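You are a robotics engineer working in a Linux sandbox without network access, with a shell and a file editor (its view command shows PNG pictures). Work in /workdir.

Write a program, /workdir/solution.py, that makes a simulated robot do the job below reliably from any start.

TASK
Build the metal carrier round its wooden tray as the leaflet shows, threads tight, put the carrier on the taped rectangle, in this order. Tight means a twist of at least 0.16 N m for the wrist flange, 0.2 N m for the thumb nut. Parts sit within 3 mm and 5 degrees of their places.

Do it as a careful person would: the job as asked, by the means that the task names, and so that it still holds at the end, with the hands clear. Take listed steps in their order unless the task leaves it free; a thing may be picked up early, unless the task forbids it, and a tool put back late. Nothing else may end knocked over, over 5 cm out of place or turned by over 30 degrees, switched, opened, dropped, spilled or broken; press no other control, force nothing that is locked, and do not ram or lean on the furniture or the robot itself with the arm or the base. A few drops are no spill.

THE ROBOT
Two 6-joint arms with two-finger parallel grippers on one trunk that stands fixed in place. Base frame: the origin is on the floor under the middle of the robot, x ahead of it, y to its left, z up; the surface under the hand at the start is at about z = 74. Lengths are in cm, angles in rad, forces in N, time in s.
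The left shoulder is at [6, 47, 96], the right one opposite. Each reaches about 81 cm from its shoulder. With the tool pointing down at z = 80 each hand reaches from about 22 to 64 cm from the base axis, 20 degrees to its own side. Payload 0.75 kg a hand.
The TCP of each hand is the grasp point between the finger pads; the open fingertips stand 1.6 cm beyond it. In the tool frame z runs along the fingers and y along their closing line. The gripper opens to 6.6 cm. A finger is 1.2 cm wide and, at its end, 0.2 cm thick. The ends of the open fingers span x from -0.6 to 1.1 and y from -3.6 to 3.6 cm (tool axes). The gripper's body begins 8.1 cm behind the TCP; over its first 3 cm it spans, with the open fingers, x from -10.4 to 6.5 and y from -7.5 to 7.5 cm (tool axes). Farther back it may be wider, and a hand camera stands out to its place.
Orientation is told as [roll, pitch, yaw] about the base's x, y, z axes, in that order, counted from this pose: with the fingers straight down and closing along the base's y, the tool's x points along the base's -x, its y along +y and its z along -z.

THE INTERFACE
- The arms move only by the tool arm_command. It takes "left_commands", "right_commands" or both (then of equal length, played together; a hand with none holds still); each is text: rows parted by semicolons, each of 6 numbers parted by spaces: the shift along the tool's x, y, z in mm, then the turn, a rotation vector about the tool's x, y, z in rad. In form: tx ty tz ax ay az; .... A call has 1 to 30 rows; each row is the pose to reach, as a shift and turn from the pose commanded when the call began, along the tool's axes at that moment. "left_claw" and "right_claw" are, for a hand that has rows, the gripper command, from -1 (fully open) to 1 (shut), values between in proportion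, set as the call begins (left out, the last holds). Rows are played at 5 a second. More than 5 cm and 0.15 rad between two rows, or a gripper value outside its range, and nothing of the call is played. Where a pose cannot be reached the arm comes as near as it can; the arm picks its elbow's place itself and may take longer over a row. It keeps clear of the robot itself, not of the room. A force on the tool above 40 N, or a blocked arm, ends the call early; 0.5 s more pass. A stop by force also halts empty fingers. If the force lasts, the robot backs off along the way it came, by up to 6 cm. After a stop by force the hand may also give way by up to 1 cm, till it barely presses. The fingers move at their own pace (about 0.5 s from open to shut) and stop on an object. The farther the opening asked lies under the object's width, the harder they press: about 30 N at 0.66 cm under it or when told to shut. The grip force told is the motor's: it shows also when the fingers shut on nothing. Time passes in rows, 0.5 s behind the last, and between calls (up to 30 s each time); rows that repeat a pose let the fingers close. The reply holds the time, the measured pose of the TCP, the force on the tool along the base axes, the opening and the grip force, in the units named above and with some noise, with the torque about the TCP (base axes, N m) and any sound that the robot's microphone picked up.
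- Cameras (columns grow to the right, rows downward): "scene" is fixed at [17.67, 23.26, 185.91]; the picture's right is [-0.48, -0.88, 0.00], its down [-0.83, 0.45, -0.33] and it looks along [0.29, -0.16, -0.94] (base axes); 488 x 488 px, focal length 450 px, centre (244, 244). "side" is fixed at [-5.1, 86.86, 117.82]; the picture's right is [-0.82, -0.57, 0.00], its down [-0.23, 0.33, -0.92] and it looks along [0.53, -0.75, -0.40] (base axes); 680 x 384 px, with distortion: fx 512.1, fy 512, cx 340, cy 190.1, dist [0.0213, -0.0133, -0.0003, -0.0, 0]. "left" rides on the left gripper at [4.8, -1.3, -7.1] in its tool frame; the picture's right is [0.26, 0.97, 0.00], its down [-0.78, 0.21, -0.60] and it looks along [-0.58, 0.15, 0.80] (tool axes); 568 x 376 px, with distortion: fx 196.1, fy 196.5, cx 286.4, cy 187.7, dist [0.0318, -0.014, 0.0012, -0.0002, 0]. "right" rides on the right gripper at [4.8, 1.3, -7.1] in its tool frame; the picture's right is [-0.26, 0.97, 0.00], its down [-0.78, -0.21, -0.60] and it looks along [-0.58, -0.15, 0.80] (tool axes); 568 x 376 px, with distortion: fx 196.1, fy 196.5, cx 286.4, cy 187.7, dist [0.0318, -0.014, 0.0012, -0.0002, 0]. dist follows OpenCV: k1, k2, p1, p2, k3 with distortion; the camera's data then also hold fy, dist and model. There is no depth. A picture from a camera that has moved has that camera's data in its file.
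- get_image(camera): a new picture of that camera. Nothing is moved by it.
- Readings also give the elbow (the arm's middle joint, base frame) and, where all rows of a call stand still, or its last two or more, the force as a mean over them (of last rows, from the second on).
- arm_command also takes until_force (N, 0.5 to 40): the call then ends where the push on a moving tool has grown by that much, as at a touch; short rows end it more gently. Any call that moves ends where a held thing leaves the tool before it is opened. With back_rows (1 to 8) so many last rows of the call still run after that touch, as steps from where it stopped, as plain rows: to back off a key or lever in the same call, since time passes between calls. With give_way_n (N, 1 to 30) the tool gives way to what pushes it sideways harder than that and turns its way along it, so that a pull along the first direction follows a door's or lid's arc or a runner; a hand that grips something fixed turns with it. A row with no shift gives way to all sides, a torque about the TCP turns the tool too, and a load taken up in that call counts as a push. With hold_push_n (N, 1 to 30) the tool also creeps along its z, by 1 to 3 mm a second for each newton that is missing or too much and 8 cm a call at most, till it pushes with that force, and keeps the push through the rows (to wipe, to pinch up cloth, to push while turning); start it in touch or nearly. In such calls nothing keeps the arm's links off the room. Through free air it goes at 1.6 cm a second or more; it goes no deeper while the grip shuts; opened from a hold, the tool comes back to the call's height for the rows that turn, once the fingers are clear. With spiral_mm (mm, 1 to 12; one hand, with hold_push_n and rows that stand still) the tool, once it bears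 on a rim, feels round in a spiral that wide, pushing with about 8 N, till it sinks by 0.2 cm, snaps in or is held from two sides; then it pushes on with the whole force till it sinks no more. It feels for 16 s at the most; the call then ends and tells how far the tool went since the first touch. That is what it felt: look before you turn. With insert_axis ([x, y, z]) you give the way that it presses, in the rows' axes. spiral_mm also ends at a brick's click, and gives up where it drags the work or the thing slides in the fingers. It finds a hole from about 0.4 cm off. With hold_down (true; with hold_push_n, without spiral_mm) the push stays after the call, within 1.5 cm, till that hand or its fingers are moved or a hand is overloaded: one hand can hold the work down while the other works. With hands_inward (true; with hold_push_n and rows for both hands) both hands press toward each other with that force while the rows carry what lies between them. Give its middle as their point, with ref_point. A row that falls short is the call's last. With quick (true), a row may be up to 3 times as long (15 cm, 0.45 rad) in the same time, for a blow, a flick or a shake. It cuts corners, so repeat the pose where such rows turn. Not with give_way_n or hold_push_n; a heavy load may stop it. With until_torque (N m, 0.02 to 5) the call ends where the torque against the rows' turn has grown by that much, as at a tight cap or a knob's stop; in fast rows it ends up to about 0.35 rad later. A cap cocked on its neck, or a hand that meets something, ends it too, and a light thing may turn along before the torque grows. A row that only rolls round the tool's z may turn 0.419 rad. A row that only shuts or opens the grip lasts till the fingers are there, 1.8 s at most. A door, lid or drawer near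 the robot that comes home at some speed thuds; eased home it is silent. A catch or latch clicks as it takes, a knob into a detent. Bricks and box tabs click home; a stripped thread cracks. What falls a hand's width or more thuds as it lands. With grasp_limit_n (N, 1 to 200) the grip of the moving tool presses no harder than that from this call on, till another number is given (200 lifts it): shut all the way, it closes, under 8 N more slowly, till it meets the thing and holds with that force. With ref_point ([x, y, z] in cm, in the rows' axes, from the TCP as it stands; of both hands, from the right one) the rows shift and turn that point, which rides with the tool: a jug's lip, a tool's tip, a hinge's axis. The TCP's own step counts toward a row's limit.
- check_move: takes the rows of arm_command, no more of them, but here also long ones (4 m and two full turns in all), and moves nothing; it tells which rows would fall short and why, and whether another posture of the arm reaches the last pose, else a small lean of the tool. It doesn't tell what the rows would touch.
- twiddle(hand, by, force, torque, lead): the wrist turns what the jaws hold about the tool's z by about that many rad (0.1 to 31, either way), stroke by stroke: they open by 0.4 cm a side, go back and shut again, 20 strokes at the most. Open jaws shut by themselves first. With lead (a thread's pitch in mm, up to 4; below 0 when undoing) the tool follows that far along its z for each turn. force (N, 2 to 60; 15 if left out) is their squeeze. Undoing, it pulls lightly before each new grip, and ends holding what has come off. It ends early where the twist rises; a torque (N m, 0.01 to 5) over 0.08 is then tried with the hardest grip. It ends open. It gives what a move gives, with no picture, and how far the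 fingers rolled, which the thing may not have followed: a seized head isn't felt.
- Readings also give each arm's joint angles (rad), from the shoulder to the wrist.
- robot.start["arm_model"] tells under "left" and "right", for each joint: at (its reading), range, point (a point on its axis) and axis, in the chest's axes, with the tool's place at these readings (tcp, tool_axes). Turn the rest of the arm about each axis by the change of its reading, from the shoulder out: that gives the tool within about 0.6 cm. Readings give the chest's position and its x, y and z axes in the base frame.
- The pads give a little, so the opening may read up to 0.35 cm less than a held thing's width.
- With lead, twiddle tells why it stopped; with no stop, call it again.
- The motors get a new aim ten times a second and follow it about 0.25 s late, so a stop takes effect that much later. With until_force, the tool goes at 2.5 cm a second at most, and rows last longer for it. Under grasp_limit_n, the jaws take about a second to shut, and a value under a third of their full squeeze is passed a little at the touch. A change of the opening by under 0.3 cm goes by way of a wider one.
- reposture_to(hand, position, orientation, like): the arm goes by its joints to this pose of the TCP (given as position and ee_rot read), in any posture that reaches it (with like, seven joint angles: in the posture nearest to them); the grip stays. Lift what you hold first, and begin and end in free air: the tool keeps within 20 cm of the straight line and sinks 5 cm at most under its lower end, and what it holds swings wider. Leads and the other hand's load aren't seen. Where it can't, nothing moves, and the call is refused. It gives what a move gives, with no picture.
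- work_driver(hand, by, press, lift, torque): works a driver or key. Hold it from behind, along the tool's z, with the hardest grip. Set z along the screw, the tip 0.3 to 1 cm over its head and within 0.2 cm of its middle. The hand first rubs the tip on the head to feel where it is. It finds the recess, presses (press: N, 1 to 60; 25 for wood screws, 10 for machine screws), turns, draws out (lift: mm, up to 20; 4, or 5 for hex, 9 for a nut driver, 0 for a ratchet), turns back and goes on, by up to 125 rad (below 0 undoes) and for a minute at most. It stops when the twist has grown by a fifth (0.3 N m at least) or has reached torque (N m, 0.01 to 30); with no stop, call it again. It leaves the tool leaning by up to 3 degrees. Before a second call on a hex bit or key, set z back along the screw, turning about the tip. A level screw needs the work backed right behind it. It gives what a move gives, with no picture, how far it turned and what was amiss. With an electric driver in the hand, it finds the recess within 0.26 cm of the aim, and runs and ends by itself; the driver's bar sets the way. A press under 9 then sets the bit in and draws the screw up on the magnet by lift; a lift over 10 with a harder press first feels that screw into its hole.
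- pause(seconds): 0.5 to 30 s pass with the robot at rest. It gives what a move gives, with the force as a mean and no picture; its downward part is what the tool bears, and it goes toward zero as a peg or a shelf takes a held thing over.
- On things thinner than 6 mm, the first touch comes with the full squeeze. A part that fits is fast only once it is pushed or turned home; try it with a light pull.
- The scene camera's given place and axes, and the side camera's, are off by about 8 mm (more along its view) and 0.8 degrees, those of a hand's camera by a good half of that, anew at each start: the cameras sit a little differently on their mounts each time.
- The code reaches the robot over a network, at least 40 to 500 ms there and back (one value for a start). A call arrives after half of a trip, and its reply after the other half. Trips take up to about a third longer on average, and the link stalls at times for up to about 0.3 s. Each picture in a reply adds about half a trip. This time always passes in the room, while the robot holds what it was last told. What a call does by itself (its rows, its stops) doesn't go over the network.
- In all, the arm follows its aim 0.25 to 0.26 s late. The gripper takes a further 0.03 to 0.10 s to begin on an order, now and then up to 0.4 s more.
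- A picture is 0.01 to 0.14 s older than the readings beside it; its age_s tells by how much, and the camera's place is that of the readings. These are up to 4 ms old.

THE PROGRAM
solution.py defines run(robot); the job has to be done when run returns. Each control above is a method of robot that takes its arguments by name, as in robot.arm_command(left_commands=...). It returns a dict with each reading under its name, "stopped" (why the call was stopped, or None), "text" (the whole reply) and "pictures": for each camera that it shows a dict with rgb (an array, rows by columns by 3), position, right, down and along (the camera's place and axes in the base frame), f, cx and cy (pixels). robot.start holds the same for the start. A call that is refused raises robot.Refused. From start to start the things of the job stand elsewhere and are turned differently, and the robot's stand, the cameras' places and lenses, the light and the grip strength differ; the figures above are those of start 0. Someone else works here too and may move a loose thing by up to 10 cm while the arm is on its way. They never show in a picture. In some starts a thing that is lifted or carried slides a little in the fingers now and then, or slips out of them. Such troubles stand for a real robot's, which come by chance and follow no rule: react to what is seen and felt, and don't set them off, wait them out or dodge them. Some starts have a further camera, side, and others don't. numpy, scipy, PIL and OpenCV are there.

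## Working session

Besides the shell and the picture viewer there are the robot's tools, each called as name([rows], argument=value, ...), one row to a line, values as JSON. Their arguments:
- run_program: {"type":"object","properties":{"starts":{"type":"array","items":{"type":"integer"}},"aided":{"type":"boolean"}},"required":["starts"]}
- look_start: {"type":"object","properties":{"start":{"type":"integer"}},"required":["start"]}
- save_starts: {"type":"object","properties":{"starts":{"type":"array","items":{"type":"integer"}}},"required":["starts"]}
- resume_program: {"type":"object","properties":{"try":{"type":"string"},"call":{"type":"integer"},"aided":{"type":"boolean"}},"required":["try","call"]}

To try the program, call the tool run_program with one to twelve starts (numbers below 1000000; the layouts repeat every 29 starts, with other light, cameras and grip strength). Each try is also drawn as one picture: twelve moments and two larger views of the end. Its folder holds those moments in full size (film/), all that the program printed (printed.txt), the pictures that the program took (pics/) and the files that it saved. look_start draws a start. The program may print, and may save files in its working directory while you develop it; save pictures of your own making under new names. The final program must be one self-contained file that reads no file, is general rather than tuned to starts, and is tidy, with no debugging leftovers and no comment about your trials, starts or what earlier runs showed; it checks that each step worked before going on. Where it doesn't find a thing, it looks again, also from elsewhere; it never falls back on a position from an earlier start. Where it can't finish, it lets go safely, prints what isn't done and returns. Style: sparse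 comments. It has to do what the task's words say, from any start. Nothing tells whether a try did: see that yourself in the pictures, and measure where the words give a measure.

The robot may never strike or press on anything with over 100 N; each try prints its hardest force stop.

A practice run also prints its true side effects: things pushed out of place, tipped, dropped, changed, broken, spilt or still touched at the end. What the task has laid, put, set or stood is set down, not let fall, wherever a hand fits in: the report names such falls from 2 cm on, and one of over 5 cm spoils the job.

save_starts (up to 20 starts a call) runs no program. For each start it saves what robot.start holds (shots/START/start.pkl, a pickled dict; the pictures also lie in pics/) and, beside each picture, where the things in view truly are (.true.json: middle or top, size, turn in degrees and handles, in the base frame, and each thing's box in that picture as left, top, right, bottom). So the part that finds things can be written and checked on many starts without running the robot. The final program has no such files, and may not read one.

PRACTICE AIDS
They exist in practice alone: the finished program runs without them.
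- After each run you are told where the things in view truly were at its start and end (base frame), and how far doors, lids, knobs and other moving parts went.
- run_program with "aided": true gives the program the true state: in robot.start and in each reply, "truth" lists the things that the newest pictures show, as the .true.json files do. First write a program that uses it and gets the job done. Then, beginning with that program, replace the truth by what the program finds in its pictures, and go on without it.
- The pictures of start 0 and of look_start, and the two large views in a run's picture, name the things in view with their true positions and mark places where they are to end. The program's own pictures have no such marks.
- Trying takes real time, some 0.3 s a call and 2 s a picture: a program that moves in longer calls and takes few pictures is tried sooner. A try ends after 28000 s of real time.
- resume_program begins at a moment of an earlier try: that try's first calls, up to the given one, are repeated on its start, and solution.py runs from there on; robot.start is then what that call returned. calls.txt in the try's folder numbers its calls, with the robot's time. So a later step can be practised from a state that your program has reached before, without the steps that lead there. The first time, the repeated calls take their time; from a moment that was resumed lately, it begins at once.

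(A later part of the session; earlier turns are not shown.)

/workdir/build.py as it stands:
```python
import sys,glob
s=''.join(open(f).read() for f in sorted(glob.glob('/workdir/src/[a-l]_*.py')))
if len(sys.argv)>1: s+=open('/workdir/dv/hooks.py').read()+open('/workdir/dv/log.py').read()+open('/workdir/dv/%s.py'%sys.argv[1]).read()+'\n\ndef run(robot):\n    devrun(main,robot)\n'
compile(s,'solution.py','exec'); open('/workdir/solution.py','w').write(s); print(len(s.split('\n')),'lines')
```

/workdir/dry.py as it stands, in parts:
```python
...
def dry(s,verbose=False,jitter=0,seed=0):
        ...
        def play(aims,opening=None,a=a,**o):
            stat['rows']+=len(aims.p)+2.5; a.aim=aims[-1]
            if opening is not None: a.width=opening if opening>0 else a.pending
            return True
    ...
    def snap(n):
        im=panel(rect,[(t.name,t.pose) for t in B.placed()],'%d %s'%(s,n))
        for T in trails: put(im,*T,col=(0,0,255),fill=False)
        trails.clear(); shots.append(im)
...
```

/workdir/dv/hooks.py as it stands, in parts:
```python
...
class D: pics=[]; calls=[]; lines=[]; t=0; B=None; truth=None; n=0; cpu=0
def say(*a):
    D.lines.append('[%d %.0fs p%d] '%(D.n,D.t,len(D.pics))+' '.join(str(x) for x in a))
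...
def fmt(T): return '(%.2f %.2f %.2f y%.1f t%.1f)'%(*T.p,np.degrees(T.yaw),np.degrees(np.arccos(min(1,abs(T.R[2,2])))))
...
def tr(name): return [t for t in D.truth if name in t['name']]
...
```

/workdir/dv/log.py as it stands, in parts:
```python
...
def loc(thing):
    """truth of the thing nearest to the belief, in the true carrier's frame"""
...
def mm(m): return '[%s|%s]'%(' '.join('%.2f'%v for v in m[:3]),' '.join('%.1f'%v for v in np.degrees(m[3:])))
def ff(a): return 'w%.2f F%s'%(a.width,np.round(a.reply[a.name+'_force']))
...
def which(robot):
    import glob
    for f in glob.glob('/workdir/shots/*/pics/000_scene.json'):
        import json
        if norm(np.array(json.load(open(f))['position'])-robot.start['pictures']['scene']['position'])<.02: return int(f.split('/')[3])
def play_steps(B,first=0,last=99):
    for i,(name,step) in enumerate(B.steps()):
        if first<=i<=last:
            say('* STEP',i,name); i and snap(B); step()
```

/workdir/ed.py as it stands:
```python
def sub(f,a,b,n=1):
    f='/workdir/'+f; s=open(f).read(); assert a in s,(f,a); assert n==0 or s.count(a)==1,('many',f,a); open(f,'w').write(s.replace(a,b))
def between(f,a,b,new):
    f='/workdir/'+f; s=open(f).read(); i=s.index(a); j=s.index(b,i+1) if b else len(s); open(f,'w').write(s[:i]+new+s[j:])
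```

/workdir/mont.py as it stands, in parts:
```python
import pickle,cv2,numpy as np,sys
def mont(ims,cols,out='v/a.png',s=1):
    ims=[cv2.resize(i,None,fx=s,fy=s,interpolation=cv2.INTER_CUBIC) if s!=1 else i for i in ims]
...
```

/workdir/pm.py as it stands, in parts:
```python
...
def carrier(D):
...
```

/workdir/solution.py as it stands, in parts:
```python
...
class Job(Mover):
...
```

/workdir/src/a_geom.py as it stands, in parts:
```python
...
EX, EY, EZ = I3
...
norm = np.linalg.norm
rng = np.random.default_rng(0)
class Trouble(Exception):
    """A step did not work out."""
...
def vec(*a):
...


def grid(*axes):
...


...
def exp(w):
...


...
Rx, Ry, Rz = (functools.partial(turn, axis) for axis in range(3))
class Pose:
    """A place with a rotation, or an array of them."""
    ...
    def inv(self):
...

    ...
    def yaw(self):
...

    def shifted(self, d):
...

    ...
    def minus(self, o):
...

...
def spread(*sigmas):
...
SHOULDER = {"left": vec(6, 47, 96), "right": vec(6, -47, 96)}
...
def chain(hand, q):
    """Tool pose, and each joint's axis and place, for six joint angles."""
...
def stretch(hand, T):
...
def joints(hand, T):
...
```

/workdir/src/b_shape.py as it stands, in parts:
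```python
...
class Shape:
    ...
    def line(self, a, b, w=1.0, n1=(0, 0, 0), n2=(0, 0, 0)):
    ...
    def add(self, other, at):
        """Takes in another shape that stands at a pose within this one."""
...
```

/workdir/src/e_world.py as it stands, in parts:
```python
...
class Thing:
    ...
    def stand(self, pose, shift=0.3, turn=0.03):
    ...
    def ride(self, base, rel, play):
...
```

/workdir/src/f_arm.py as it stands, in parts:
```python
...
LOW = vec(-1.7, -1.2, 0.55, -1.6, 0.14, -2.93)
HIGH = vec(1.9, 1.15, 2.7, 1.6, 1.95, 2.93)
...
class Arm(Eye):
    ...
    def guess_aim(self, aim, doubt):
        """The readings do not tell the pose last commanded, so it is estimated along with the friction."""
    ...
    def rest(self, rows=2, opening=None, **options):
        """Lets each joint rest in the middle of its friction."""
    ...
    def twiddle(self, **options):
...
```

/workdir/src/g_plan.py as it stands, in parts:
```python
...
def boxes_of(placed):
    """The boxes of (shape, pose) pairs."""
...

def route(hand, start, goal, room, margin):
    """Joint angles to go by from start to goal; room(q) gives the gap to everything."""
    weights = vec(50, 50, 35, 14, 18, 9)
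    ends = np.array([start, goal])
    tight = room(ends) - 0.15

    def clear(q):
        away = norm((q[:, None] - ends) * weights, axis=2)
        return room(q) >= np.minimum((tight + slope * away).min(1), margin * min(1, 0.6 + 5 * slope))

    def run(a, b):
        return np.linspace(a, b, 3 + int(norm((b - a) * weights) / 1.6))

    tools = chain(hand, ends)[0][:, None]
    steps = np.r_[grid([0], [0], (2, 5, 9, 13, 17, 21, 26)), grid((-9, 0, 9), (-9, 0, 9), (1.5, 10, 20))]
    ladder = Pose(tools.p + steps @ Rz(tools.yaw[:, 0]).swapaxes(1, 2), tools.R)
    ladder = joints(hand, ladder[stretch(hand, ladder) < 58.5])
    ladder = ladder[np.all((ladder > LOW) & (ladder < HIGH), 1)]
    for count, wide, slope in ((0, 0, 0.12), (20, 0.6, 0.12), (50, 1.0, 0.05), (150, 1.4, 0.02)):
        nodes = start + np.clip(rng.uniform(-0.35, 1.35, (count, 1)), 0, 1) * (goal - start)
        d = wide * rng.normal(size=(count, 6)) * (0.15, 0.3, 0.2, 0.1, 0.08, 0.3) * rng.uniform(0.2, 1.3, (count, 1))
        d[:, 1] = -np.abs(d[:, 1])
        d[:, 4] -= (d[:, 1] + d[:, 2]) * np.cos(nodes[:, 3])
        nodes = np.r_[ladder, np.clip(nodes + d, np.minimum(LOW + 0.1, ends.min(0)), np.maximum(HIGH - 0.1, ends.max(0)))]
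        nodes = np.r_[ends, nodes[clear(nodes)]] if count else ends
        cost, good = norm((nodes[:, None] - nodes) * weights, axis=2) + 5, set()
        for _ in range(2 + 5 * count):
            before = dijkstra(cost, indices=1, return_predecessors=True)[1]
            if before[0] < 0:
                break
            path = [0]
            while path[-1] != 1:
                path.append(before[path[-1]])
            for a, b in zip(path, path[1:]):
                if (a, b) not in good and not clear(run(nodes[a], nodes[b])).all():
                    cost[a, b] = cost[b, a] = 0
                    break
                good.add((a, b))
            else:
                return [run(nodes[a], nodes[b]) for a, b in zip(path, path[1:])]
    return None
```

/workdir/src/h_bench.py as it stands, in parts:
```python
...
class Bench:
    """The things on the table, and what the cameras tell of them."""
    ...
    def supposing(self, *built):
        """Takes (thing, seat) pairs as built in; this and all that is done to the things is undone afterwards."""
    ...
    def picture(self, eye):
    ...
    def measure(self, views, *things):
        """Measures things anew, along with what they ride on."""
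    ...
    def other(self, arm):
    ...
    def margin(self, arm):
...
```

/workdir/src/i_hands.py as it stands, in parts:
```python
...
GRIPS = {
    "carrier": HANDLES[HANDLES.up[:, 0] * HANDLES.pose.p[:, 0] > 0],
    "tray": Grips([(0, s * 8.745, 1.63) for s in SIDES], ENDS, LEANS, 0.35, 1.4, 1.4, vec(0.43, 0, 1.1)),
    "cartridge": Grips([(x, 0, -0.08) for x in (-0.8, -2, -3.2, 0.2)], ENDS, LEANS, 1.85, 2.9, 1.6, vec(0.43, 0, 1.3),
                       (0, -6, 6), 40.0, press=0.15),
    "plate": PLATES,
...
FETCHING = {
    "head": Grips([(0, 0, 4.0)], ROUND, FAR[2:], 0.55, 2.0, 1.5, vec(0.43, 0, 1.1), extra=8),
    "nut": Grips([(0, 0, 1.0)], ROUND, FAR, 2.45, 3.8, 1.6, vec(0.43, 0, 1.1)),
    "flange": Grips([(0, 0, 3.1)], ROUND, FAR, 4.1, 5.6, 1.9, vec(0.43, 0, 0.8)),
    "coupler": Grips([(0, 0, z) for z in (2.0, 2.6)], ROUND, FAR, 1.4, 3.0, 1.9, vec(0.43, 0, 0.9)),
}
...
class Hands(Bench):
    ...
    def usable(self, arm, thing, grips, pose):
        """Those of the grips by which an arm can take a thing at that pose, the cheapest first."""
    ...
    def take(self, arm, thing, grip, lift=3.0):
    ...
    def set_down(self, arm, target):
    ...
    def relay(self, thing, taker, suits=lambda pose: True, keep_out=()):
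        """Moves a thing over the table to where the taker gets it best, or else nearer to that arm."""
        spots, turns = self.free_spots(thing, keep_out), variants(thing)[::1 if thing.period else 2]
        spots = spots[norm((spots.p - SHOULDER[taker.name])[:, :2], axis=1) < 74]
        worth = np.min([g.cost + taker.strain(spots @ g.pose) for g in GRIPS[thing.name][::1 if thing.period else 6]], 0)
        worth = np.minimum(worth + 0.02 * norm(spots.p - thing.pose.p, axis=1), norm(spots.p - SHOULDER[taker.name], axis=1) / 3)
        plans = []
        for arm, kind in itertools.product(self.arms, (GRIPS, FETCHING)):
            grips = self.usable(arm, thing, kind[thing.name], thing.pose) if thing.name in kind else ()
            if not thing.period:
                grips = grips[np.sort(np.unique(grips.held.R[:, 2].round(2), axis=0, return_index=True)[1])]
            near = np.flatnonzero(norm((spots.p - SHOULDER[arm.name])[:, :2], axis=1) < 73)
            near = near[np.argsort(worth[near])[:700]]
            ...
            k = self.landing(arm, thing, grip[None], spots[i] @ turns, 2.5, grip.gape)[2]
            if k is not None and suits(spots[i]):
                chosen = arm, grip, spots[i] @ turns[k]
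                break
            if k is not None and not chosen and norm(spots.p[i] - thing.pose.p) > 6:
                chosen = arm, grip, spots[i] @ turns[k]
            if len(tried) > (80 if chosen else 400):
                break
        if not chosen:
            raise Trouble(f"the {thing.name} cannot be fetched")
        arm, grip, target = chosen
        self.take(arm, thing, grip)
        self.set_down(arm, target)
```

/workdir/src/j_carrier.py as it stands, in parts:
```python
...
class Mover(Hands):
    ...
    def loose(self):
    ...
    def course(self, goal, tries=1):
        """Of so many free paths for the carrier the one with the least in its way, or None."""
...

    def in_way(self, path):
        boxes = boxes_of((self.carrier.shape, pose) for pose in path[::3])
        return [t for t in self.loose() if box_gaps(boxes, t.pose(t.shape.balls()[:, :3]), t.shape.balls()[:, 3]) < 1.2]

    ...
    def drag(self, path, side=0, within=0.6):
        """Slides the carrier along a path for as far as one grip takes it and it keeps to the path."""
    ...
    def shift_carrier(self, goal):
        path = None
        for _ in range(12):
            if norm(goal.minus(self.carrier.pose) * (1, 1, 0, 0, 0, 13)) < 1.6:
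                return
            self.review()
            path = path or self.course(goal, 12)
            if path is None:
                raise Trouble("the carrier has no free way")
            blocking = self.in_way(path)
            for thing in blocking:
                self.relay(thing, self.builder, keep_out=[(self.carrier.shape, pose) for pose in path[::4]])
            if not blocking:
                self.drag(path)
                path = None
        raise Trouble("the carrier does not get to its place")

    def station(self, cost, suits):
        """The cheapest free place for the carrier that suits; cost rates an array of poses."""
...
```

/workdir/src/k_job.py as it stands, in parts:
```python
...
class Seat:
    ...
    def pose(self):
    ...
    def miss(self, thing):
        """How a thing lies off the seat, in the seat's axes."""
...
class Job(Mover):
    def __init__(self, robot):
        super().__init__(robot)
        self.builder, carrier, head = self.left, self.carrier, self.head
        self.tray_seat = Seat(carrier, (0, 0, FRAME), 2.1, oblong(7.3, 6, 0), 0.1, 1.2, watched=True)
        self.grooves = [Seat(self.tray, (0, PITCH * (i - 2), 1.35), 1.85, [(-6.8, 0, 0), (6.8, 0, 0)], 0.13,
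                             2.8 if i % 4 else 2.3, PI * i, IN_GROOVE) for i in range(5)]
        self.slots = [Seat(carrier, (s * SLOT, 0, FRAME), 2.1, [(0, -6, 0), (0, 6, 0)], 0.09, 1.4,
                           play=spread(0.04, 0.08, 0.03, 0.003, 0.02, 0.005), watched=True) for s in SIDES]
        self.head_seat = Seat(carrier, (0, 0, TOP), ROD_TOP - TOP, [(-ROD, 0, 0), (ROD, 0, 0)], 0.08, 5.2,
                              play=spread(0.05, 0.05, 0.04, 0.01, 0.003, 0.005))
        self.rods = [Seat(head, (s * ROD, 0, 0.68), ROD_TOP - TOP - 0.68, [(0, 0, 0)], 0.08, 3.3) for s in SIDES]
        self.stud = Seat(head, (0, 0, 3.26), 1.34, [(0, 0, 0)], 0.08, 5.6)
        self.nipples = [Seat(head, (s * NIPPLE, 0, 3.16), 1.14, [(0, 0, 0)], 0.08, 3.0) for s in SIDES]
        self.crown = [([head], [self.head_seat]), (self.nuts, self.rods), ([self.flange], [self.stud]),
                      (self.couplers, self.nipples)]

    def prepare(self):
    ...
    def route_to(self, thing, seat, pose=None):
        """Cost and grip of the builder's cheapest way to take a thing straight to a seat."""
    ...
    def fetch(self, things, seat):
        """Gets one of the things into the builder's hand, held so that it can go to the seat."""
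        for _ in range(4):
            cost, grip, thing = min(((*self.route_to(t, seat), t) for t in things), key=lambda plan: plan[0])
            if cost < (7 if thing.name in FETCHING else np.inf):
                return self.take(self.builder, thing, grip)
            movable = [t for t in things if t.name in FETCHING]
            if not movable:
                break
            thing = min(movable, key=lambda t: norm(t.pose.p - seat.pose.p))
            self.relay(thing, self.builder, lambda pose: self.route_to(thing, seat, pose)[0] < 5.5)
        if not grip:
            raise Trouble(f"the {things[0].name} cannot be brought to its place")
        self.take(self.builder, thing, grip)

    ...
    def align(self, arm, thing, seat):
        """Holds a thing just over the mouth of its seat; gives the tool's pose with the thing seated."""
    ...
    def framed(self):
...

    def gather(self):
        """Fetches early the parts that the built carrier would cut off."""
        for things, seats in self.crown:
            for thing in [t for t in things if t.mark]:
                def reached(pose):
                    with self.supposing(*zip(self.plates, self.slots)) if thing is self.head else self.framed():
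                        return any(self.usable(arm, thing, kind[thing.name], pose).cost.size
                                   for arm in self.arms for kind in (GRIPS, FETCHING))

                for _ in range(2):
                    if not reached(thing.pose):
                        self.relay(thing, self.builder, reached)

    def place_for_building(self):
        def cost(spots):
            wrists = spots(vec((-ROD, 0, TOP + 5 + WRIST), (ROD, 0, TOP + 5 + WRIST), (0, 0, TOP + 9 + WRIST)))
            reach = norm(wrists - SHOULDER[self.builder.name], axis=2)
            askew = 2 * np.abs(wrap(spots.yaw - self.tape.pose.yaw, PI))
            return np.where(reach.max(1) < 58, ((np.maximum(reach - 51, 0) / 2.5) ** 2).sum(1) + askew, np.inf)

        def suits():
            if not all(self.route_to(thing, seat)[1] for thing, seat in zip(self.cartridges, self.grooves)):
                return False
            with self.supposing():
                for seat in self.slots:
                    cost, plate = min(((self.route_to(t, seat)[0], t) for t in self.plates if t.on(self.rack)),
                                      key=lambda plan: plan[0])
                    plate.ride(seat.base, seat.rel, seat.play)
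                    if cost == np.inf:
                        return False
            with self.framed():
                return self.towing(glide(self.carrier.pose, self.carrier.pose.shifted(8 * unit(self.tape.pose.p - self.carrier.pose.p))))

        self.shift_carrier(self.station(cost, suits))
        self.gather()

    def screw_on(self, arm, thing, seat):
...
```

```bash
cd /workdir && export OMP_NUM_THREADS=1 && cat > t8.py <<'E'
from dry import *
import dev
def dbg(s):
    f=Bench.go
    def go(B,arm,goal,step=3.2):
        try: return f(B,arm,goal,step)
        except Trouble:
            q=np.array([arm.angles,joints(arm.name,goal)]); print('q',q,'room',B.room(arm)(q),'margin',B.margin(arm),'parked',[a.name for a in B.parked],'poses',arm.pose.p,goal.p,'other',B.other(arm).pose.p)
            room=B.room(arm)
            for T in (arm.pose,goal):
                L=T.shifted(np.arange(0,27,2.)[:,None]*EZ); qq=joints(arm.name,L); print(np.round(room(qq),1),np.round(stretch(arm.name,L)),np.all((qq>LOW)&(qq<HIGH),1)*1)
            print(np.round(room(np.linspace(*q,30)),1))
            raise
    Bench.go=go
    dry(s); Bench.go=f
for s in sys.argv[1:]: dbg(int(s))
E
python t8.py 4 22 25 28 0 12 17 7 2>&1 | cut -c1-260
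```

```text
q [[ 0.326  0.642  1.522  0.     0.978 -1.088]
 [ 0.903  0.79   1.199 -0.     1.153  2.474]] room [3.    1.536] margin 1.5998989466441225 parked ['right'] poses [51.105 31.743 79.73 ] [38.755  5.43  80.73 ] other [ 31.87  -49.596 104.   ]
[ 3.   3.9  4.9  5.9  7.3  8.8 10.  10.1 10.5 11.3 12.3 13.6 15.  16.5] [48. 48. 48. 49. 49. 50. 50. 51. 52. 52. 53. 54. 55. 56.] [1 1 1 1 1 1 1 1 1 1 1 1 1 1]
[ 1.5  2.1  2.1  2.1  2.1  2.1  2.1  2.1  3.1  4.7  6.6  8.5 10.4 12. ] [53. 53. 54. 54. 54. 55. 55. 56. 57. 58. 58. 59. 60. 61.] [1 1 1 1 1 1 1 1 1 1 1 1 0 0]
[ 3.   3.   1.  -0.6 -0.6 -0.5 -0.5  0.  -0.5 -0.  -1.1 -1.8 -1.5 -1.8 -2.7 -3.6 -3.3 -2.4 -1.7 -2.  -2.5 -2.  -2.4 -2.7 -1.8 -1.3 -0.2  1.2  1.5  1.5]
4 cpu 6 t 15 maxs 56.5 | L:tray(0) !the left arm has no free way FAIL the tray Trouble('the left arm has no free way')
22 cpu 13 t 682 maxs 58.4 | L:tray(0) | L:carr(1) | S2(41,22,84) L:cart(0) L:cart(0) L:cart/-15(0) L:cart(0) L:cart(0) | L:plat/30(2) L:plat/30s-12e2(10) | R:head/-30(1) L:head/-15(0) | R:nut/15(0) L:nut(0) R:nut/-15(0) L:nut(0) | L:flan/25(0) L:flan(0) | L:co
25 cpu 16 t 580 maxs 58.5 | L:tray/15(0) | L:nut(0) L:carr(1) | S2(41,16,52) L:cart(0) L:cart(0) L:cart/-15(0) L:cart(0) L:cart(0) | L:plat(1) L:plat/-15(1) | R:head(0) L:head/-30(2) | L:nut(0) L:nut(0) | L:flan(0) | L:coup(0) L:coup/25(1) L:coup(0) | R:carr(2
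q [[ 0.891  0.263  2.22  -0.     0.659 -0.679]
 [ 1.149  0.764  1.249 -0.     1.129 -0.474]] room [2.232 1.536] margin 1.5916858554399318 parked ['right'] poses [26.055 22.17  79.73 ] [27.344 -0.608 80.73 ] other [ 31.87  -49.596 104.   ]
[ 2.2  2.2  2.6  3.9  5.7  6.   6.   6.   6.1  6.8  8.   9.4 11.  12.7] [32. 32. 33. 33. 34. 35. 36. 37. 38. 39. 40. 41. 42. 44.] [1 1 1 1 1 1 1 1 1 1 1 1 1 1]
[ 1.5  2.1  2.1  2.1  2.1  2.1  2.1  2.1  3.1  4.7  6.6  8.5 10.4 12.4] [52. 53. 53. 53. 54. 54. 55. 55. 56. 57. 58. 59. 60. 61.] [1 1 1 1 1 1 1 1 1 1 1 1 1 0]
[ 2.2  1.4  0.5 -0.3 -0.5  0.1 -0.5 -0.2 -0.2 -0.3 -0.2 -0.6  0.  -0.6 -0.5 -0.5 -0.6 -0.6 -0.6 -0.3 -0.1 -0.6 -0.   0.2  0.5  0.   0.   0.7  1.4  1.5]
28 cpu 7 t 17 maxs 53.3 | L:tray(0) !the left arm has no free way FAIL the tray Trouble('the left arm has no free way')
0 cpu 6 t 297 maxs 57.4 | L:tray/45(1) | L:nut/15(0) L:nut/25(1) L:coup/-15(0) L:nut/15(0) L:nut/15(0) L:nut/15(0) L:nut/15(0) L:nut/15(0) L:nut/15(0) L:nut/15(0) L:nut/15(0) L:nut/15(0) L:nut/15(0) L:nut/15(0) !the carrier does not get to its place FAIL room 
q [[ 0.351  0.265  2.26  -0.369  0.741  2.204]
 [ 0.678  0.461  1.874  0.356  0.709 -1.328]] room [2.018 0.246] margin 1.5897360410075543 parked ['right'] poses [35.099 41.519 79.619] [36.521 16.619 80.149] other [ 31.87  -49.596 104.   ]
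[ 2.   3.7  5.   6.1  7.6  9.2 11.  12.  12.5 13.2 14.1 15.2 16.4 17.8] [31. 31. 32. 32. 33. 34. 34. 35. 36. 37. 39. 40. 41. 42.] [1 1 1 1 1 1 1 1 1 1 1 1 1 1]
[ 0.2  0.2  0.2  0.5  1.7  2.6  2.6  2.8  3.8  5.2  7.   8.8 10.7 12.6] [40. 41. 41. 41. 42. 43. 43. 44. 45. 46. 47. 48. 49. 50.] [1 1 1 1 1 1 1 1 1 1 1 1 1 1]
[ 2.   2.1  2.1  2.3  2.1  2.   2.   1.1  0.  -1.  -1.9 -1.8 -1.3 -1.9 -2.3 -2.4 -2.3 -2.1 -2.1 -2.  -2.2 -2.8 -2.7 -2.3 -1.5 -0.6  0.3  0.4  0.2  0.2]
12 cpu 11 t 167 maxs 56.3 | L:tray/-15(0) | L:nut/15(0) R:carr(1) | S2(37,17,-100) L:cart(0) L:cart(0) L:cart/-15(0) !the left arm has no free way FAIL the cartridges Trouble('the left arm has no free way')
17 cpu 15 t 698 maxs 58.2 | L:tray(0) | L:nut(0) L:carr/-15(2) | S2(42,24,81) L:cart(0) L:cart(0) L:cart/-15(0) L:cart(0) L:cart(0) | L:plat/30(2) L:plat/30s-12e2(9) | R:head/15(5) L:head/-15(0) | L:nut(0) R:nut/-15(0) L:nut(0) | L:flan/42(3) L:flan(0) | L:cou
q [[ 0.45   0.855  1.175  0.282  0.735  2.51 ]
 [ 0.834  0.378  2.155 -0.668  0.75  -0.994]] room [0.693 0.807] margin 1.6065358729814674 parked ['right'] poses [59.326 17.107 79.772] [34.655 27.955 78.972] other [ 28.817 -59.465 104.   ]
[ 0.7  0.8  1.5  2.2  3.   4.3  5.9  7.6  9.1 10.8 12.4 13.6 14.9 16.3] [53. 54. 54. 54. 54. 55. 55. 56. 56. 57. 58. 59. 59. 60.] [1 1 1 1 1 1 1 1 1 1 1 1 1 0]
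[ 0.8  1.   2.   2.3  2.3  2.4  3.2  4.5  6.   7.7  9.  10.4 11.8 12.8] [34. 34. 34. 35. 35. 36. 36. 37. 38. 39. 40. 41. 42. 43.] [1 1 1 1 1 1 1 1 1 1 1 1 1 1]
[ 0.7 -0.  -0.8 -1.8 -2.5 -3.1 -3.3 -3.3 -3.6 -3.2 -3.2 -3.2 -3.5 -3.7 -3.8 -3.5 -3.2 -3.1 -3.1 -3.4 -3.2 -2.9 -2.5 -2.2 -1.4 -0.8 -1.9 -1.7 -1.4  0.8]
7 cpu 12 t 564 maxs 57.6 | L:tray/30(1) | L:flan/15(0) R:carr(1) L:coup/42(3) | S2(40,15,37) L:cart(0) L:cart(0) L:cart/-15(0) L:cart(0) L:cart(0) | L:plat(1) L:plat/-15(2) | R:head/-30(2) L:head/-30(1) | L:nut(2) R:nut(0) L:nut(0) | L:flan(0) | L:coup(0) L:co
```

```bash
cd /workdir && export OMP_NUM_THREADS=1 && cat ed.py && python - <<'E'
from ed import *
f='src/g_plan.py'
between(f,'def route(','    return None','''def route(hand, start, goal, room, margin):
    """Joint angles to go by from start to goal; room(q) gives the gap to everything."""
    weights = vec(50, 50, 35, 14, 18, 9)
    ends = np.array([start, goal])
    tools = chain(hand, ends)[0][:, None]
    shafts = joints(hand, tools.shifted(np.arange(0, 15, 1.5)[:, None] * EZ))
    gaps = room(shafts.reshape(-1, 6)).reshape(2, -1)
    open_up = np.minimum.accumulate(gaps, 1) > np.minimum(gaps[:, :1], margin) - 0.2
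    shafts, tight = shafts[open_up], gaps[open_up] - 0.2

    def clear(q):
        away = norm((q[:, None] - shafts) * weights, axis=2)
        return room(q) >= np.minimum((tight + slope * away).min(1), margin * min(1, 0.6 + 5 * slope))

    def run(a, b):
        return np.linspace(a, b, 3 + int(norm((b - a) * weights) / 1.6))

    steps = np.r_[grid([0], [0], (2, 5, 9, 13, 17, 21, 26)), grid((-9, 0, 9), (-9, 0, 9), (1.5, 10, 20))]
    ladder = Pose(tools.p + steps @ Rz(tools.yaw[:, 0]).swapaxes(1, 2), tools.R)
    ladder = joints(hand, ladder[stretch(hand, ladder) < 58.5])
    ladder = ladder[np.all((ladder > LOW) & (ladder < HIGH), 1)]
    for count, wide, slope in ((0, 0, 0.15), (20, 0.6, 0.15), (50, 1.0, 0.08), (150, 1.4, 0.03)):
        nodes = start + np.clip(rng.uniform(-0.35, 1.35, (count, 1)), 0, 1) * (goal - start)
        d = wide * rng.normal(size=(count, 6)) * (0.15, 0.3, 0.2, 0.1, 0.08, 0.3) * rng.uniform(0.2, 1.3, (count, 1))
        d[:, 1] = -np.abs(d[:, 1])
        d[:, 4] -= (d[:, 1] + d[:, 2]) * np.cos(nodes[:, 3])
        nodes = np.r_[ladder, np.clip(nodes + d, np.minimum(LOW + 0.1, ends.min(0)), np.maximum(HIGH - 0.1, ends.max(0)))]
        nodes = np.r_[ends, nodes[clear(nodes)]] if count else ends
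        cost, good = norm((nodes[:, None] - nodes) * weights, axis=2) + 5, set()
        for _ in range(2 + 5 * count):
            before = dijkstra(cost, indices=1, return_predecessors=True)[1]
            if before[0] < 0:
                break
            path = [0]
            while path[-1] != 1:
                path.append(before[path[-1]])
            for a, b in zip(path, path[1:]):
                if (a, b) not in good and not clear(run(nodes[a], nodes[b])).all():
                    near = np.exp(-np.square(norm((nodes[[a, b], None] - nodes) * weights, axis=2) / 10))
                    cost += 6 * (np.outer(*near) + np.outer(*near[::-1])) * (cost > 0)
                    cost[a, b] = cost[b, a] = 0
                    break
                good.add((a, b))
            else:
                return [run(nodes[a], nodes[b]) for a, b in zip(path, path[1:])]
''')
E
tail -8 src/g_plan.py
```

```text
def sub(f,a,b,n=1):
    f='/workdir/'+f; s=open(f).read(); assert a in s,(f,a); assert n==0 or s.count(a)==1,('many',f,a); open(f,'w').write(s.replace(a,b))
def between(f,a,b,new):
    f='/workdir/'+f; s=open(f).read(); i=s.index(a); j=s.index(b,i+1) if b else len(s); open(f,'w').write(s[:i]+new+s[j:])
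                    near = np.exp(-np.square(norm((nodes[[a, b], None] - nodes) * weights, axis=2) / 10))
                    cost += 6 * (np.outer(*near) + np.outer(*near[::-1])) * (cost > 0)
                    cost[a, b] = cost[b, a] = 0
                    break
                good.add((a, b))
            else:
                return [run(nodes[a], nodes[b]) for a, b in zip(path, path[1:])]
    return None
```

```bash
cd /workdir && export OMP_NUM_THREADS=1 && python - <<'E'
from ed import *
f='src/i_hands.py'
sub(f,'''        """Moves a thing over the table to where the taker gets it best, or else nearer to that arm."""''','''        """Moves a thing to where the taker gets it best, or else nearer to that arm; tells whether it could."""''')
sub(f,'''        spots = spots[norm((spots.p - SHOULDER[taker.name])[:, :2], axis=1) < 74]
''','')
sub(f,'''        if not chosen:
            raise Trouble(f"the {thing.name} cannot be fetched")
        arm, grip, target = chosen
        self.take(arm, thing, grip)
        self.set_down(arm, target)
''','''        if chosen:
            arm, grip, target = chosen
            self.take(arm, thing, grip)
            self.set_down(arm, target)
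        return bool(chosen)
''')
f='src/j_carrier.py'
sub(f,'''    def in_way(self, path):
        boxes = boxes_of((self.carrier.shape, pose) for pose in path[::3])
''','''    def swept(self, path):
        return [(self.carrier.shape, pose) for pose in path[::-3]]

    def in_way(self, path):
        boxes = boxes_of(self.swept(path))
''')
sub(f,'''            for thing in blocking:
                self.relay(thing, self.builder, keep_out=[(self.carrier.shape, pose) for pose in path[::4]])
            if not blocking:
                self.drag(path)
                path = None
''','''            if not blocking:
                self.drag(path)
            if not any([self.relay(thing, self.builder, keep_out=self.swept(path)) for thing in blocking]):
                path = None
''')
f='src/k_job.py'
sub(f,'''            movable = [t for t in things if t.name in FETCHING]
            if not movable:
                break
            thing = min(movable, key=lambda t: norm(t.pose.p - seat.pose.p))
            self.relay(thing, self.builder, lambda pose: self.route_to(thing, seat, pose)[0] < 5.5)
''','''            movable = sorted((t for t in things if t.name in FETCHING), key=lambda t: norm(t.pose.p - seat.pose.p))
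            if not any(self.relay(t, self.builder, lambda pose: self.route_to(t, seat, pose)[0] < 5.5) for t in movable):
                break
''')
between(f,'    def gather(self):','    def place_for_building','''    def gather(self, station):
        """Fetches early the parts that the carrier, built at that place, would cut off."""
        def reached(pose):
            with self.supposing(*zip(self.plates, self.slots)) if thing is self.head else self.framed():
                self.carrier.stand(station)
                return any(self.usable(arm, thing, kind[thing.name], pose).cost.size
                           for arm in self.arms for kind in (GRIPS, FETCHING))

        for thing in 2 * self.loose():
            if not reached(thing.pose):
                self.relay(thing, self.builder, reached, self.swept(self.course(station, 12) or station[None]))

''')
sub(f,'''        self.shift_carrier(self.station(cost, suits))
        self.gather()
''','''        station = self.station(cost, suits)
        self.gather(station)
        self.shift_carrier(station)
        self.gather(self.carrier.pose)
''')
sub(f,'''        self.crown = [([head], [self.head_seat]), (self.nuts, self.rods), ([self.flange], [self.stud]),
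                      (self.couplers, self.nipples)]
''','')
E
time python dry.py 2>&1 | sed -e 's/L:cart[^ ]* //g' | cut -c1-420
```

```text
1 cpu 5 t 664 maxs 57.8 | L:tray/15(0) | L:carr/-15(1) | S2(42,21,66) | L:plat/30(3) L:plat/-30s-18e2(11) | R:head/15(0) L:head/-15(0) | R:nut/-15(0) L:nut(0) R:nut/15(0) L:nut(0) | L:flan/25(0) L:flan(0) | L:coup(0) L:coup/-30(2) L:coup(0) | R:carr/15(1) |
0 cpu 5 t 692 maxs 57.9 | L:tray/45(1) | L:nut/-15(0) L:nut/25(1) L:coup/-15(0) R:carr/15(1) L:carr(1) | S2(45,26,-89) | L:plat/15(2) L:plat/15s-12e2(9) | R:head/-15(0) L:head/15(0) | L:nut(0) L:nut(0) | L:flan(4) | L:coup(0) L:coup/42(3) L:coup(0) | R:carr/-15(4) |
3 cpu 4 t 692 maxs 58.4 | L:tray/30(1) | L:nut(0) R:carr/15(2) | S2(39,15,-124) | L:plat(1) L:plat/-15(1) | R:head(0) L:head/-30(1) | L:nut(0) R:nut/42(2) L:nut(1) | L:flan/42(3) L:flan(0) | L:coup/-30(1) L:coup(0) R:coup/-15(0) L:coup(0) | R:carr/30(2) |
2 cpu 5 t 568 maxs 58.3 | L:tray/15(0) | L:nut(0) L:carr/-15(1) | S2(41,23,-97) | L:plat(1) L:plat/15(2) | R:head/15(0) L:head/-15(0) | L:nut(0) R:nut/-15(0) L:nut(0) | L:flan/35(2) L:flan(0) | L:coup(0) !the coupler cannot be brought to its place FAIL the couplers Trouble('the coupler cannot be brought to its place')
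5 cpu 5 t 36 maxs 56.5 | L:tray/45(1) | !there is no place to build the carrier FAIL room for building Trouble('there is no place to build the carrier')
4 cpu 7 t 653 maxs 57.8 | L:tray(0) | R:head(0) L:carr(1) | S2(41,24,-90) | L:plat/15(1) L:plat/45(5) | L:head/30(1) | L:nut/-30(1) L:nut(0) R:nut/-15(0) L:nut(0) | L:flan/35(1) L:flan(0) | L:coup(2) R:coup/-30(1) L:coup(0) | R:carr/-15(2) |
7 cpu 5 t 662 maxs 58.5 | L:tray/30(1) | L:flan/15(0) L:coup/42(3) R:carr(1) | S2(40,15,37) | L:plat(1) L:plat/-15(2) | R:head/-30(2) L:head/-30(1) | L:nut(2) R:nut(0) L:nut(0) | L:flan(0) | L:coup(0) L:coup/25(1) L:coup(0) | R:carr/30(2) |
6 cpu 6 t 693 maxs 58.4 | L:tray/30(2) | L:nut(0) L:coup/-15(0) L:carr(1) | S2(35,9,33) | L:plat/-15(1) L:plat/30(2) | R:head(0) L:head/-30(2) | L:nut(0) R:nut(0) L:nut(2) | L:flan/42(3) L:flan(0) | L:coup/15(0) L:coup(0) R:coup/-30(1) L:coup(2) | R:carr/30(3) |
8 cpu 6 t 660 maxs 57.3 | L:tray/-30(2) | L:carr(1) | S2(36,18,91) | L:plat(2) L:plats12e2(9) | R:head(0) L:head/-15(0) | L:nut/-30(1) L:nut(0) R:nut(0) L:nut(0) | L:flan(1) | L:coup/-30(1) L:coup(0) R:coup/25(0) L:coup(0) | R:carr(1) |
9 cpu 6 t 774 maxs 58.9 | L:tray/-45(2) | L:coup/48(4) R:carr(1) | S2(44,13,-134) | L:plat/-15(1) L:plat/-30(4) | R:head/-15(1) L:head/-45(3) | L:nut/15(0) L:nut(0) R:nut(0) L:nut/-15(0) L:nut(0) | L:flan/42(2) L:flan(0) | L:coup/15(0) L:coup(0) R:coup/42(2) L:coup/-15(0) L:coup(0) | R:carr/30(2) |
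10 cpu 6 t 732 maxs 58.3 | L:nut/-30(1) R:carr/30(1) | L:tray/15(0) | L:coup(0) L:nut/15(0) L:nut/15(0) L:coup/25(1) R:carr/15(1) | S2(39,13,47) | L:plat(1) L:plat/-15(3) | R:head/15(0) L:head/30(1) | L:nut(0) L:nut(0) | L:flan/42(2) L:flan(0) | L:coup(0) L:coup(0) | R:carr/30(2) |
11 cpu 7 t 697 maxs 59.0 | L:tray/15(1) | L:nut/35(2) R:carr/15(1) | S2(35,10,-105) | L:plat/15(1) L:plat/30(2) | R:head(0) L:head/-30(1) | L:nut(0) R:nut/35(1) L:nut(2) | L:flan/42(2) L:flan(0) | R:coup/35(2) L:coup(1) L:coup/35(2) L:coup(0) | R:carr/15(1) |
13 cpu 3 t 37 maxs 54.7 | L:tray/30(1) | !there is no place to build the carrier FAIL room for building Trouble('there is no place to build the carrier')
12 cpu 6 t 679 maxs 56.3 | L:tray/-15(0) | L:nut/15(0) R:carr(1) | S2(37,17,-100) | L:plat(1) L:plat/15(1) | R:head(1) L:head/-15(0) | L:nut(0) R:nut(0) L:nut(0) | L:flan/-30(1) L:flan(0) | L:coup/25(0) L:coup(0) R:coup/35(1) L:coup(0) | R:carr/15(1) |
15 cpu 1 t 0 maxs 0.0 | !there is no place to build the carrier FAIL room for the tray Trouble('there is no place to build the carrier')
14 cpu 6 t 651 maxs 57.0 | L:tray/30(1) | L:carr(1) | S2(36,17,-101) | L:plat(1) L:plat/15(1) | R:head(0) L:head/-15(0) | R:nut(0) L:nut(0) R:nut/25(0) L:nut(0) | L:flan/-15(0) L:flan(0) | L:coup(0) L:coup/25(0) L:coup(0) | R:carr/15(1) |
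16 cpu 6 t 691 maxs 57.3 | L:tray/30(2) | R:carr/15(1) | S2(36,15,-108) | L:plat(1) L:plat(1) | R:head/15(1) L:head/-30(1) | L:nut/42(2) L:nut(0) R:nut(0) L:nut(0) | L:flan/25(1) L:flan(0) | L:coup/35(1) L:coup(0) R:coup/-30(1) L:coup(0) | R:carr/15(1) |
17 cpu 5 t 564 maxs 58.2 | L:tray(0) | L:nut(0) L:carr/-15(2) | S2(42,24,81) | L:plat/30(2) L:plat/30s-12e2(9) | R:head/15(5) L:head/-15(0) | L:nut(0) R:nut/-15(0) L:nut(0) | L:flan/42(3) L:flan(0) | L:coup/25(0) !the left arm has no free way FAIL the couplers Trouble('the left arm has no free way')
19 cpu 2 t 155 maxs 56.2 | L:flan/-15(0) L:nut/35(1) R:coup/-30(1) R:carr/15(1) | L:tray/30(1) | !there is no place to build the carrier FAIL room for building Trouble('there is no place to build the carrier')
18 cpu 5 t 651 maxs 58.3 | L:tray/45(2) | R:carr/15(1) | S2(41,15,43) | L:plat/-30(2) L:plat/45(4) | R:head/15(0) L:head/30(1) | R:nut(0) L:nut(0) R:nut(0) L:nut(0) | L:flan/42(4) L:flan(0) | L:coup(0) L:coup/25(1) L:coup(0) | R:carr(1) |
20 cpu 6 t 698 maxs 58.4 | L:tray/15(0) | L:nut(0) R:carr(1) | S2(41,18,-117) | L:plat/-15(1) L:plat/30(2) | R:head/-45(3) L:head/-15(1) | L:nut(0) R:nut/-15(0) L:nut(0) | L:flan/35(1) L:flan(0) | L:coup/25(0) L:coup(0) L:coup/35(5) L:coup(0) | R:carr/15(1) |
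21 cpu 7 t 756 maxs 58.4 | L:nut/-30(1) R:carr/-15(2) | L:tray/-30(1) | R:carr/-15(2) | S2(39,9,-133) | L:plat/-15(1) L:plat/-30(2) | R:head(0) L:head/45(3) | L:nut(0) R:nut(0) L:nut/-30(1) L:nut(0) | L:flan/42(3) L:flan(0) | L:coup/42(4) L:coup(0) L:coup/35(2) L:coup(0) | R:carr/30(2) |
22 cpu 6 t 693 maxs 58.4 | L:tray(0) | L:carr(1) | S2(41,22,84) | L:plat/30(2) L:plat/30s-12e2(10) | R:head/-30(1) L:head/-15(0) | R:nut/15(0) L:nut(0) R:nut/-15(0) L:nut(0) | L:flan/25(0) L:flan(0) | L:coup/35(1) L:coup(0) L:coup/35(3) L:coup(0) | R:carr(1) |
23 cpu 6 t 708 maxs 57.9 | L:tray/15(0) | R:carr/15(1) | S2(40,15,-119) | L:plats-18e2(10) L:plat/-15s29e2(15) | R:head(0) L:head/-30(1) | R:nut/15(0) L:nut(0) R:nut/15(0) L:nut(0) | R:flan/-30(1) L:flan(1) | L:coup/-15(0) L:coup(0) R:coup/35(1) L:coup(1) | R:carr/15(2) |
24 cpu 6 t 697 maxs 58.6 | L:tray/30(2) | L:nut/-15(0) R:carr/15(1) | S2(39,13,-133) | L:plat/-15(1) L:plat/45(4) | R:head/15(1) L:head/-30(1) | L:nut(0) R:nut/-15(0) L:nut(1) | R:flan/42(2) L:flan(1) | L:coup/-30(2) L:coup(0) L:coup/35(2) L:coup(0) | R:carr/30(3) |
25 cpu 6 t 591 maxs 58.5 | L:tray/15(0) | L:nut(0) L:carr(1) | S2(41,16,52) | L:plat(1) L:plat/-15(1) | R:head(0) L:head/-30(2) | L:nut(0) L:nut(0) | L:flan(0) | L:coup(0) L:coup/25(1) L:coup(0) | R:carr(2) |
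26 cpu 4 t 453 maxs 57.4 | L:tray/30(1) | L:coup(0) R:carr/15(1) | S2(36,13,-133) | L:plat(1) L:plat(1) | R:head(0) L:head/-30(1) | R:nut/15(0) L:nut(0) !the nut cannot be brought to its place FAIL the thumb nuts Trouble('the nut cannot be brought to its place')
27 cpu 7 t 666 maxs 57.6 | L:tray/15(0) | L:carr(1) | S2(37,19,-85) | L:plat(1) L:plat(1) | R:head(0) L:head/15(0) | L:nut(0) R:nut(0) L:nut(0) | R:flan/-30(1) L:flan(0) | L:coup/25(1) L:coup(0) R:coup/42(2) L:coup(0) | R:carr(1) |
28 cpu 8 t 675 maxs 57.1 | L:tray(0) | L:carr(1) | S2(35,18,-93) | L:plat(1) L:plat/15(1) | R:head/15(1) L:head/-15(0) | R:nut(0) L:nut(0) R:nut(0) L:nut(0) | L:flan/42(3) L:flan(0) | L:coup/35(1) L:coup(0) L:coup/-15(0) L:coup(0) | R:carr/15(1) |
real	1m22.131s
user	2m36.829s
sys	0m1.888s
```

```bash
cd /workdir && export OMP_NUM_THREADS=1 && cat > dv/e5.py <<'E'
def peek(B,arm,thing,seat,tag):
    try: B.measure([B.picture(arm)],seat.base,thing); ok=1
    except Unseen: ok=0
    say('* ',tag,ok,mm(seat.miss(thing)),ff(arm),'tool',fmt(arm.pose),loc(thing))
def screw_on(B,arm,thing,seat):
    goal=B.align(arm,thing,seat); snap(B)
    arm.line(goal.shifted((seat.mouth-.5)*EZ),.3,free=False); peek(B,arm,thing,seat,'lowered')
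    arm.play(arm.aim[None][[0,0,0]],hold_push_n=5,spiral_mm=3); arm.guess_aim(arm.told,.5); peek(B,arm,thing,seat,'spiral')
    lead=1.5
    for i in range(7):
        z0=tz(thing); by=6.3 if i==0 else 25
        text=arm.twiddle(by=by,force=15,torque=.3,lead=lead)
        arm.rest(); thing.ride(seat.base,seat.base.pose.inv@thing.pose,spread(.1,.1,.5,.01,.01,.01)); peek(B,arm,thing,seat,'twiddled dz %.2f'%(tz(thing)-z0))
        if i and abs(tz(thing)-z0)<.03: break
        g=GRIPS[thing.name]; g=g[np.argmin(norm((thing.pose@g.pose).minus(arm.pose),axis=1))]
        arm.line(Pose((thing.pose@g.pose).p,(thing.pose@g.pose).R),.4,free=False)
def tz(thing):
    L=tr(thing.name)
    if not L: return 0
    t=min(L,key=lambda t:norm(np.array(t.get('centre',t.get('top')))-thing.pose.p)); return t.get('centre',t.get('top'))[2]
def click_on(B,arm,thing,seat):
    goal=B.align(arm,thing,seat); snap(B)
    arm.line(goal.shifted((seat.mouth-.5)*EZ),.3,free=False); peek(B,arm,thing,seat,'lowered')
    arm.play(arm.aim[None][[0,0,0]],hold_push_n=20,spiral_mm=3); arm.guess_aim(arm.told,.5); peek(B,arm,thing,seat,'spiral')
    arm.line(arm.pose.shifted(.4*EZ),.3,free=False); peek(B,arm,thing,seat,'pulled')
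Job.screw_on=screw_on; Job.click_on=click_on
def main(robot):
    s=which(robot); say('start',s)
    B=Job(robot); D.B=B
    try: play_steps(B)
    finally: snap(B)
E
python build.py e5 && python t5.py 0 1 2 3 8 16 2>&1 | cut -c1-300; cat lg.sh
```

```text
2357 lines
0  le:98,96 re:- ca:92,93/5,88! tr:80,70! pa:- ra:88,59/44,58 he:95,100 fl:97,100/87,96! nu:99,99/99,100 nu:99,100/58,100! co:91,100 co:-
1  le:99,97/34,74 re:86,76 ca:92,90/8,91! tr:39,56!/29,56! pa:80,77/31,47! ra:92,75/78,93! he:94,99 fl:99,99/85,94! nu:99,100/58,93! nu:57,93!/60,80! co:91,100 co:-
2  le:99,96/56,73 re:99,92 ca:96,84/24,66! tr:92,100/85,79! pa:90,82/36,47! ra:97,95/39,75 he:97,99/31,76! fl:99,100/40,79! nu:68,68!/52,96! nu:53,90!/49,77! co:91,97/90,80 co:91,81
3  le:99,97 re:89,80 ca:87,73/24,90! tr:68,75/69,61! pa:65,75 ra:90,65/32,68! he:36,73! fl:95,100/39,84! nu:96,100/59,87! nu:59,87!/49,99! co:87,100 co:-
8  le:99,97/69,73 re:91,82 ca:96,89/19,78! tr:91,99 pa:79,85/58,68 ra:95,92/41,70 he:98,98/48,89! fl:99,100/75,78! nu:50,93!/45,91! nu:45,91!/41,84! co:94,100/96,73 co:96,72
16  le:- re:- ca:- tr:16,76!/9,70! pa:77,67/22,65! ra:23,80!/22,80! he:95,70/52,71! fl:72,66!/74,50! nu:57,80!/53,81! nu:65,71!/52,80! co:93,76/90,77 co:89,77
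#!/bin/bash
# lg.sh RUN START [level] [from call] [to call]
f=runs/$(printf %03d $((10#$1)))_start$2/log.txt; pat='\] \*'; [ "$3" = 2 ] && pat='\] (\*|  [a-z<])'; [ "$3" = 3 ] && pat='\]'
grep -E "^\[[0-9]+ .*$pat" $f | awk -v a=${4:-0} -v b=${5:-99999} '{n=substr($1,2)+0; if(n>=a&&n<=b)print}' | sed -E 's/ +/ /g; s/\[ /[/g; s/ \]/]/g; s/74\.0[01] //g; s/ t0\.[0-2]\)/)/g; s/fit pic //' | cut -c1-${W:-190}
```

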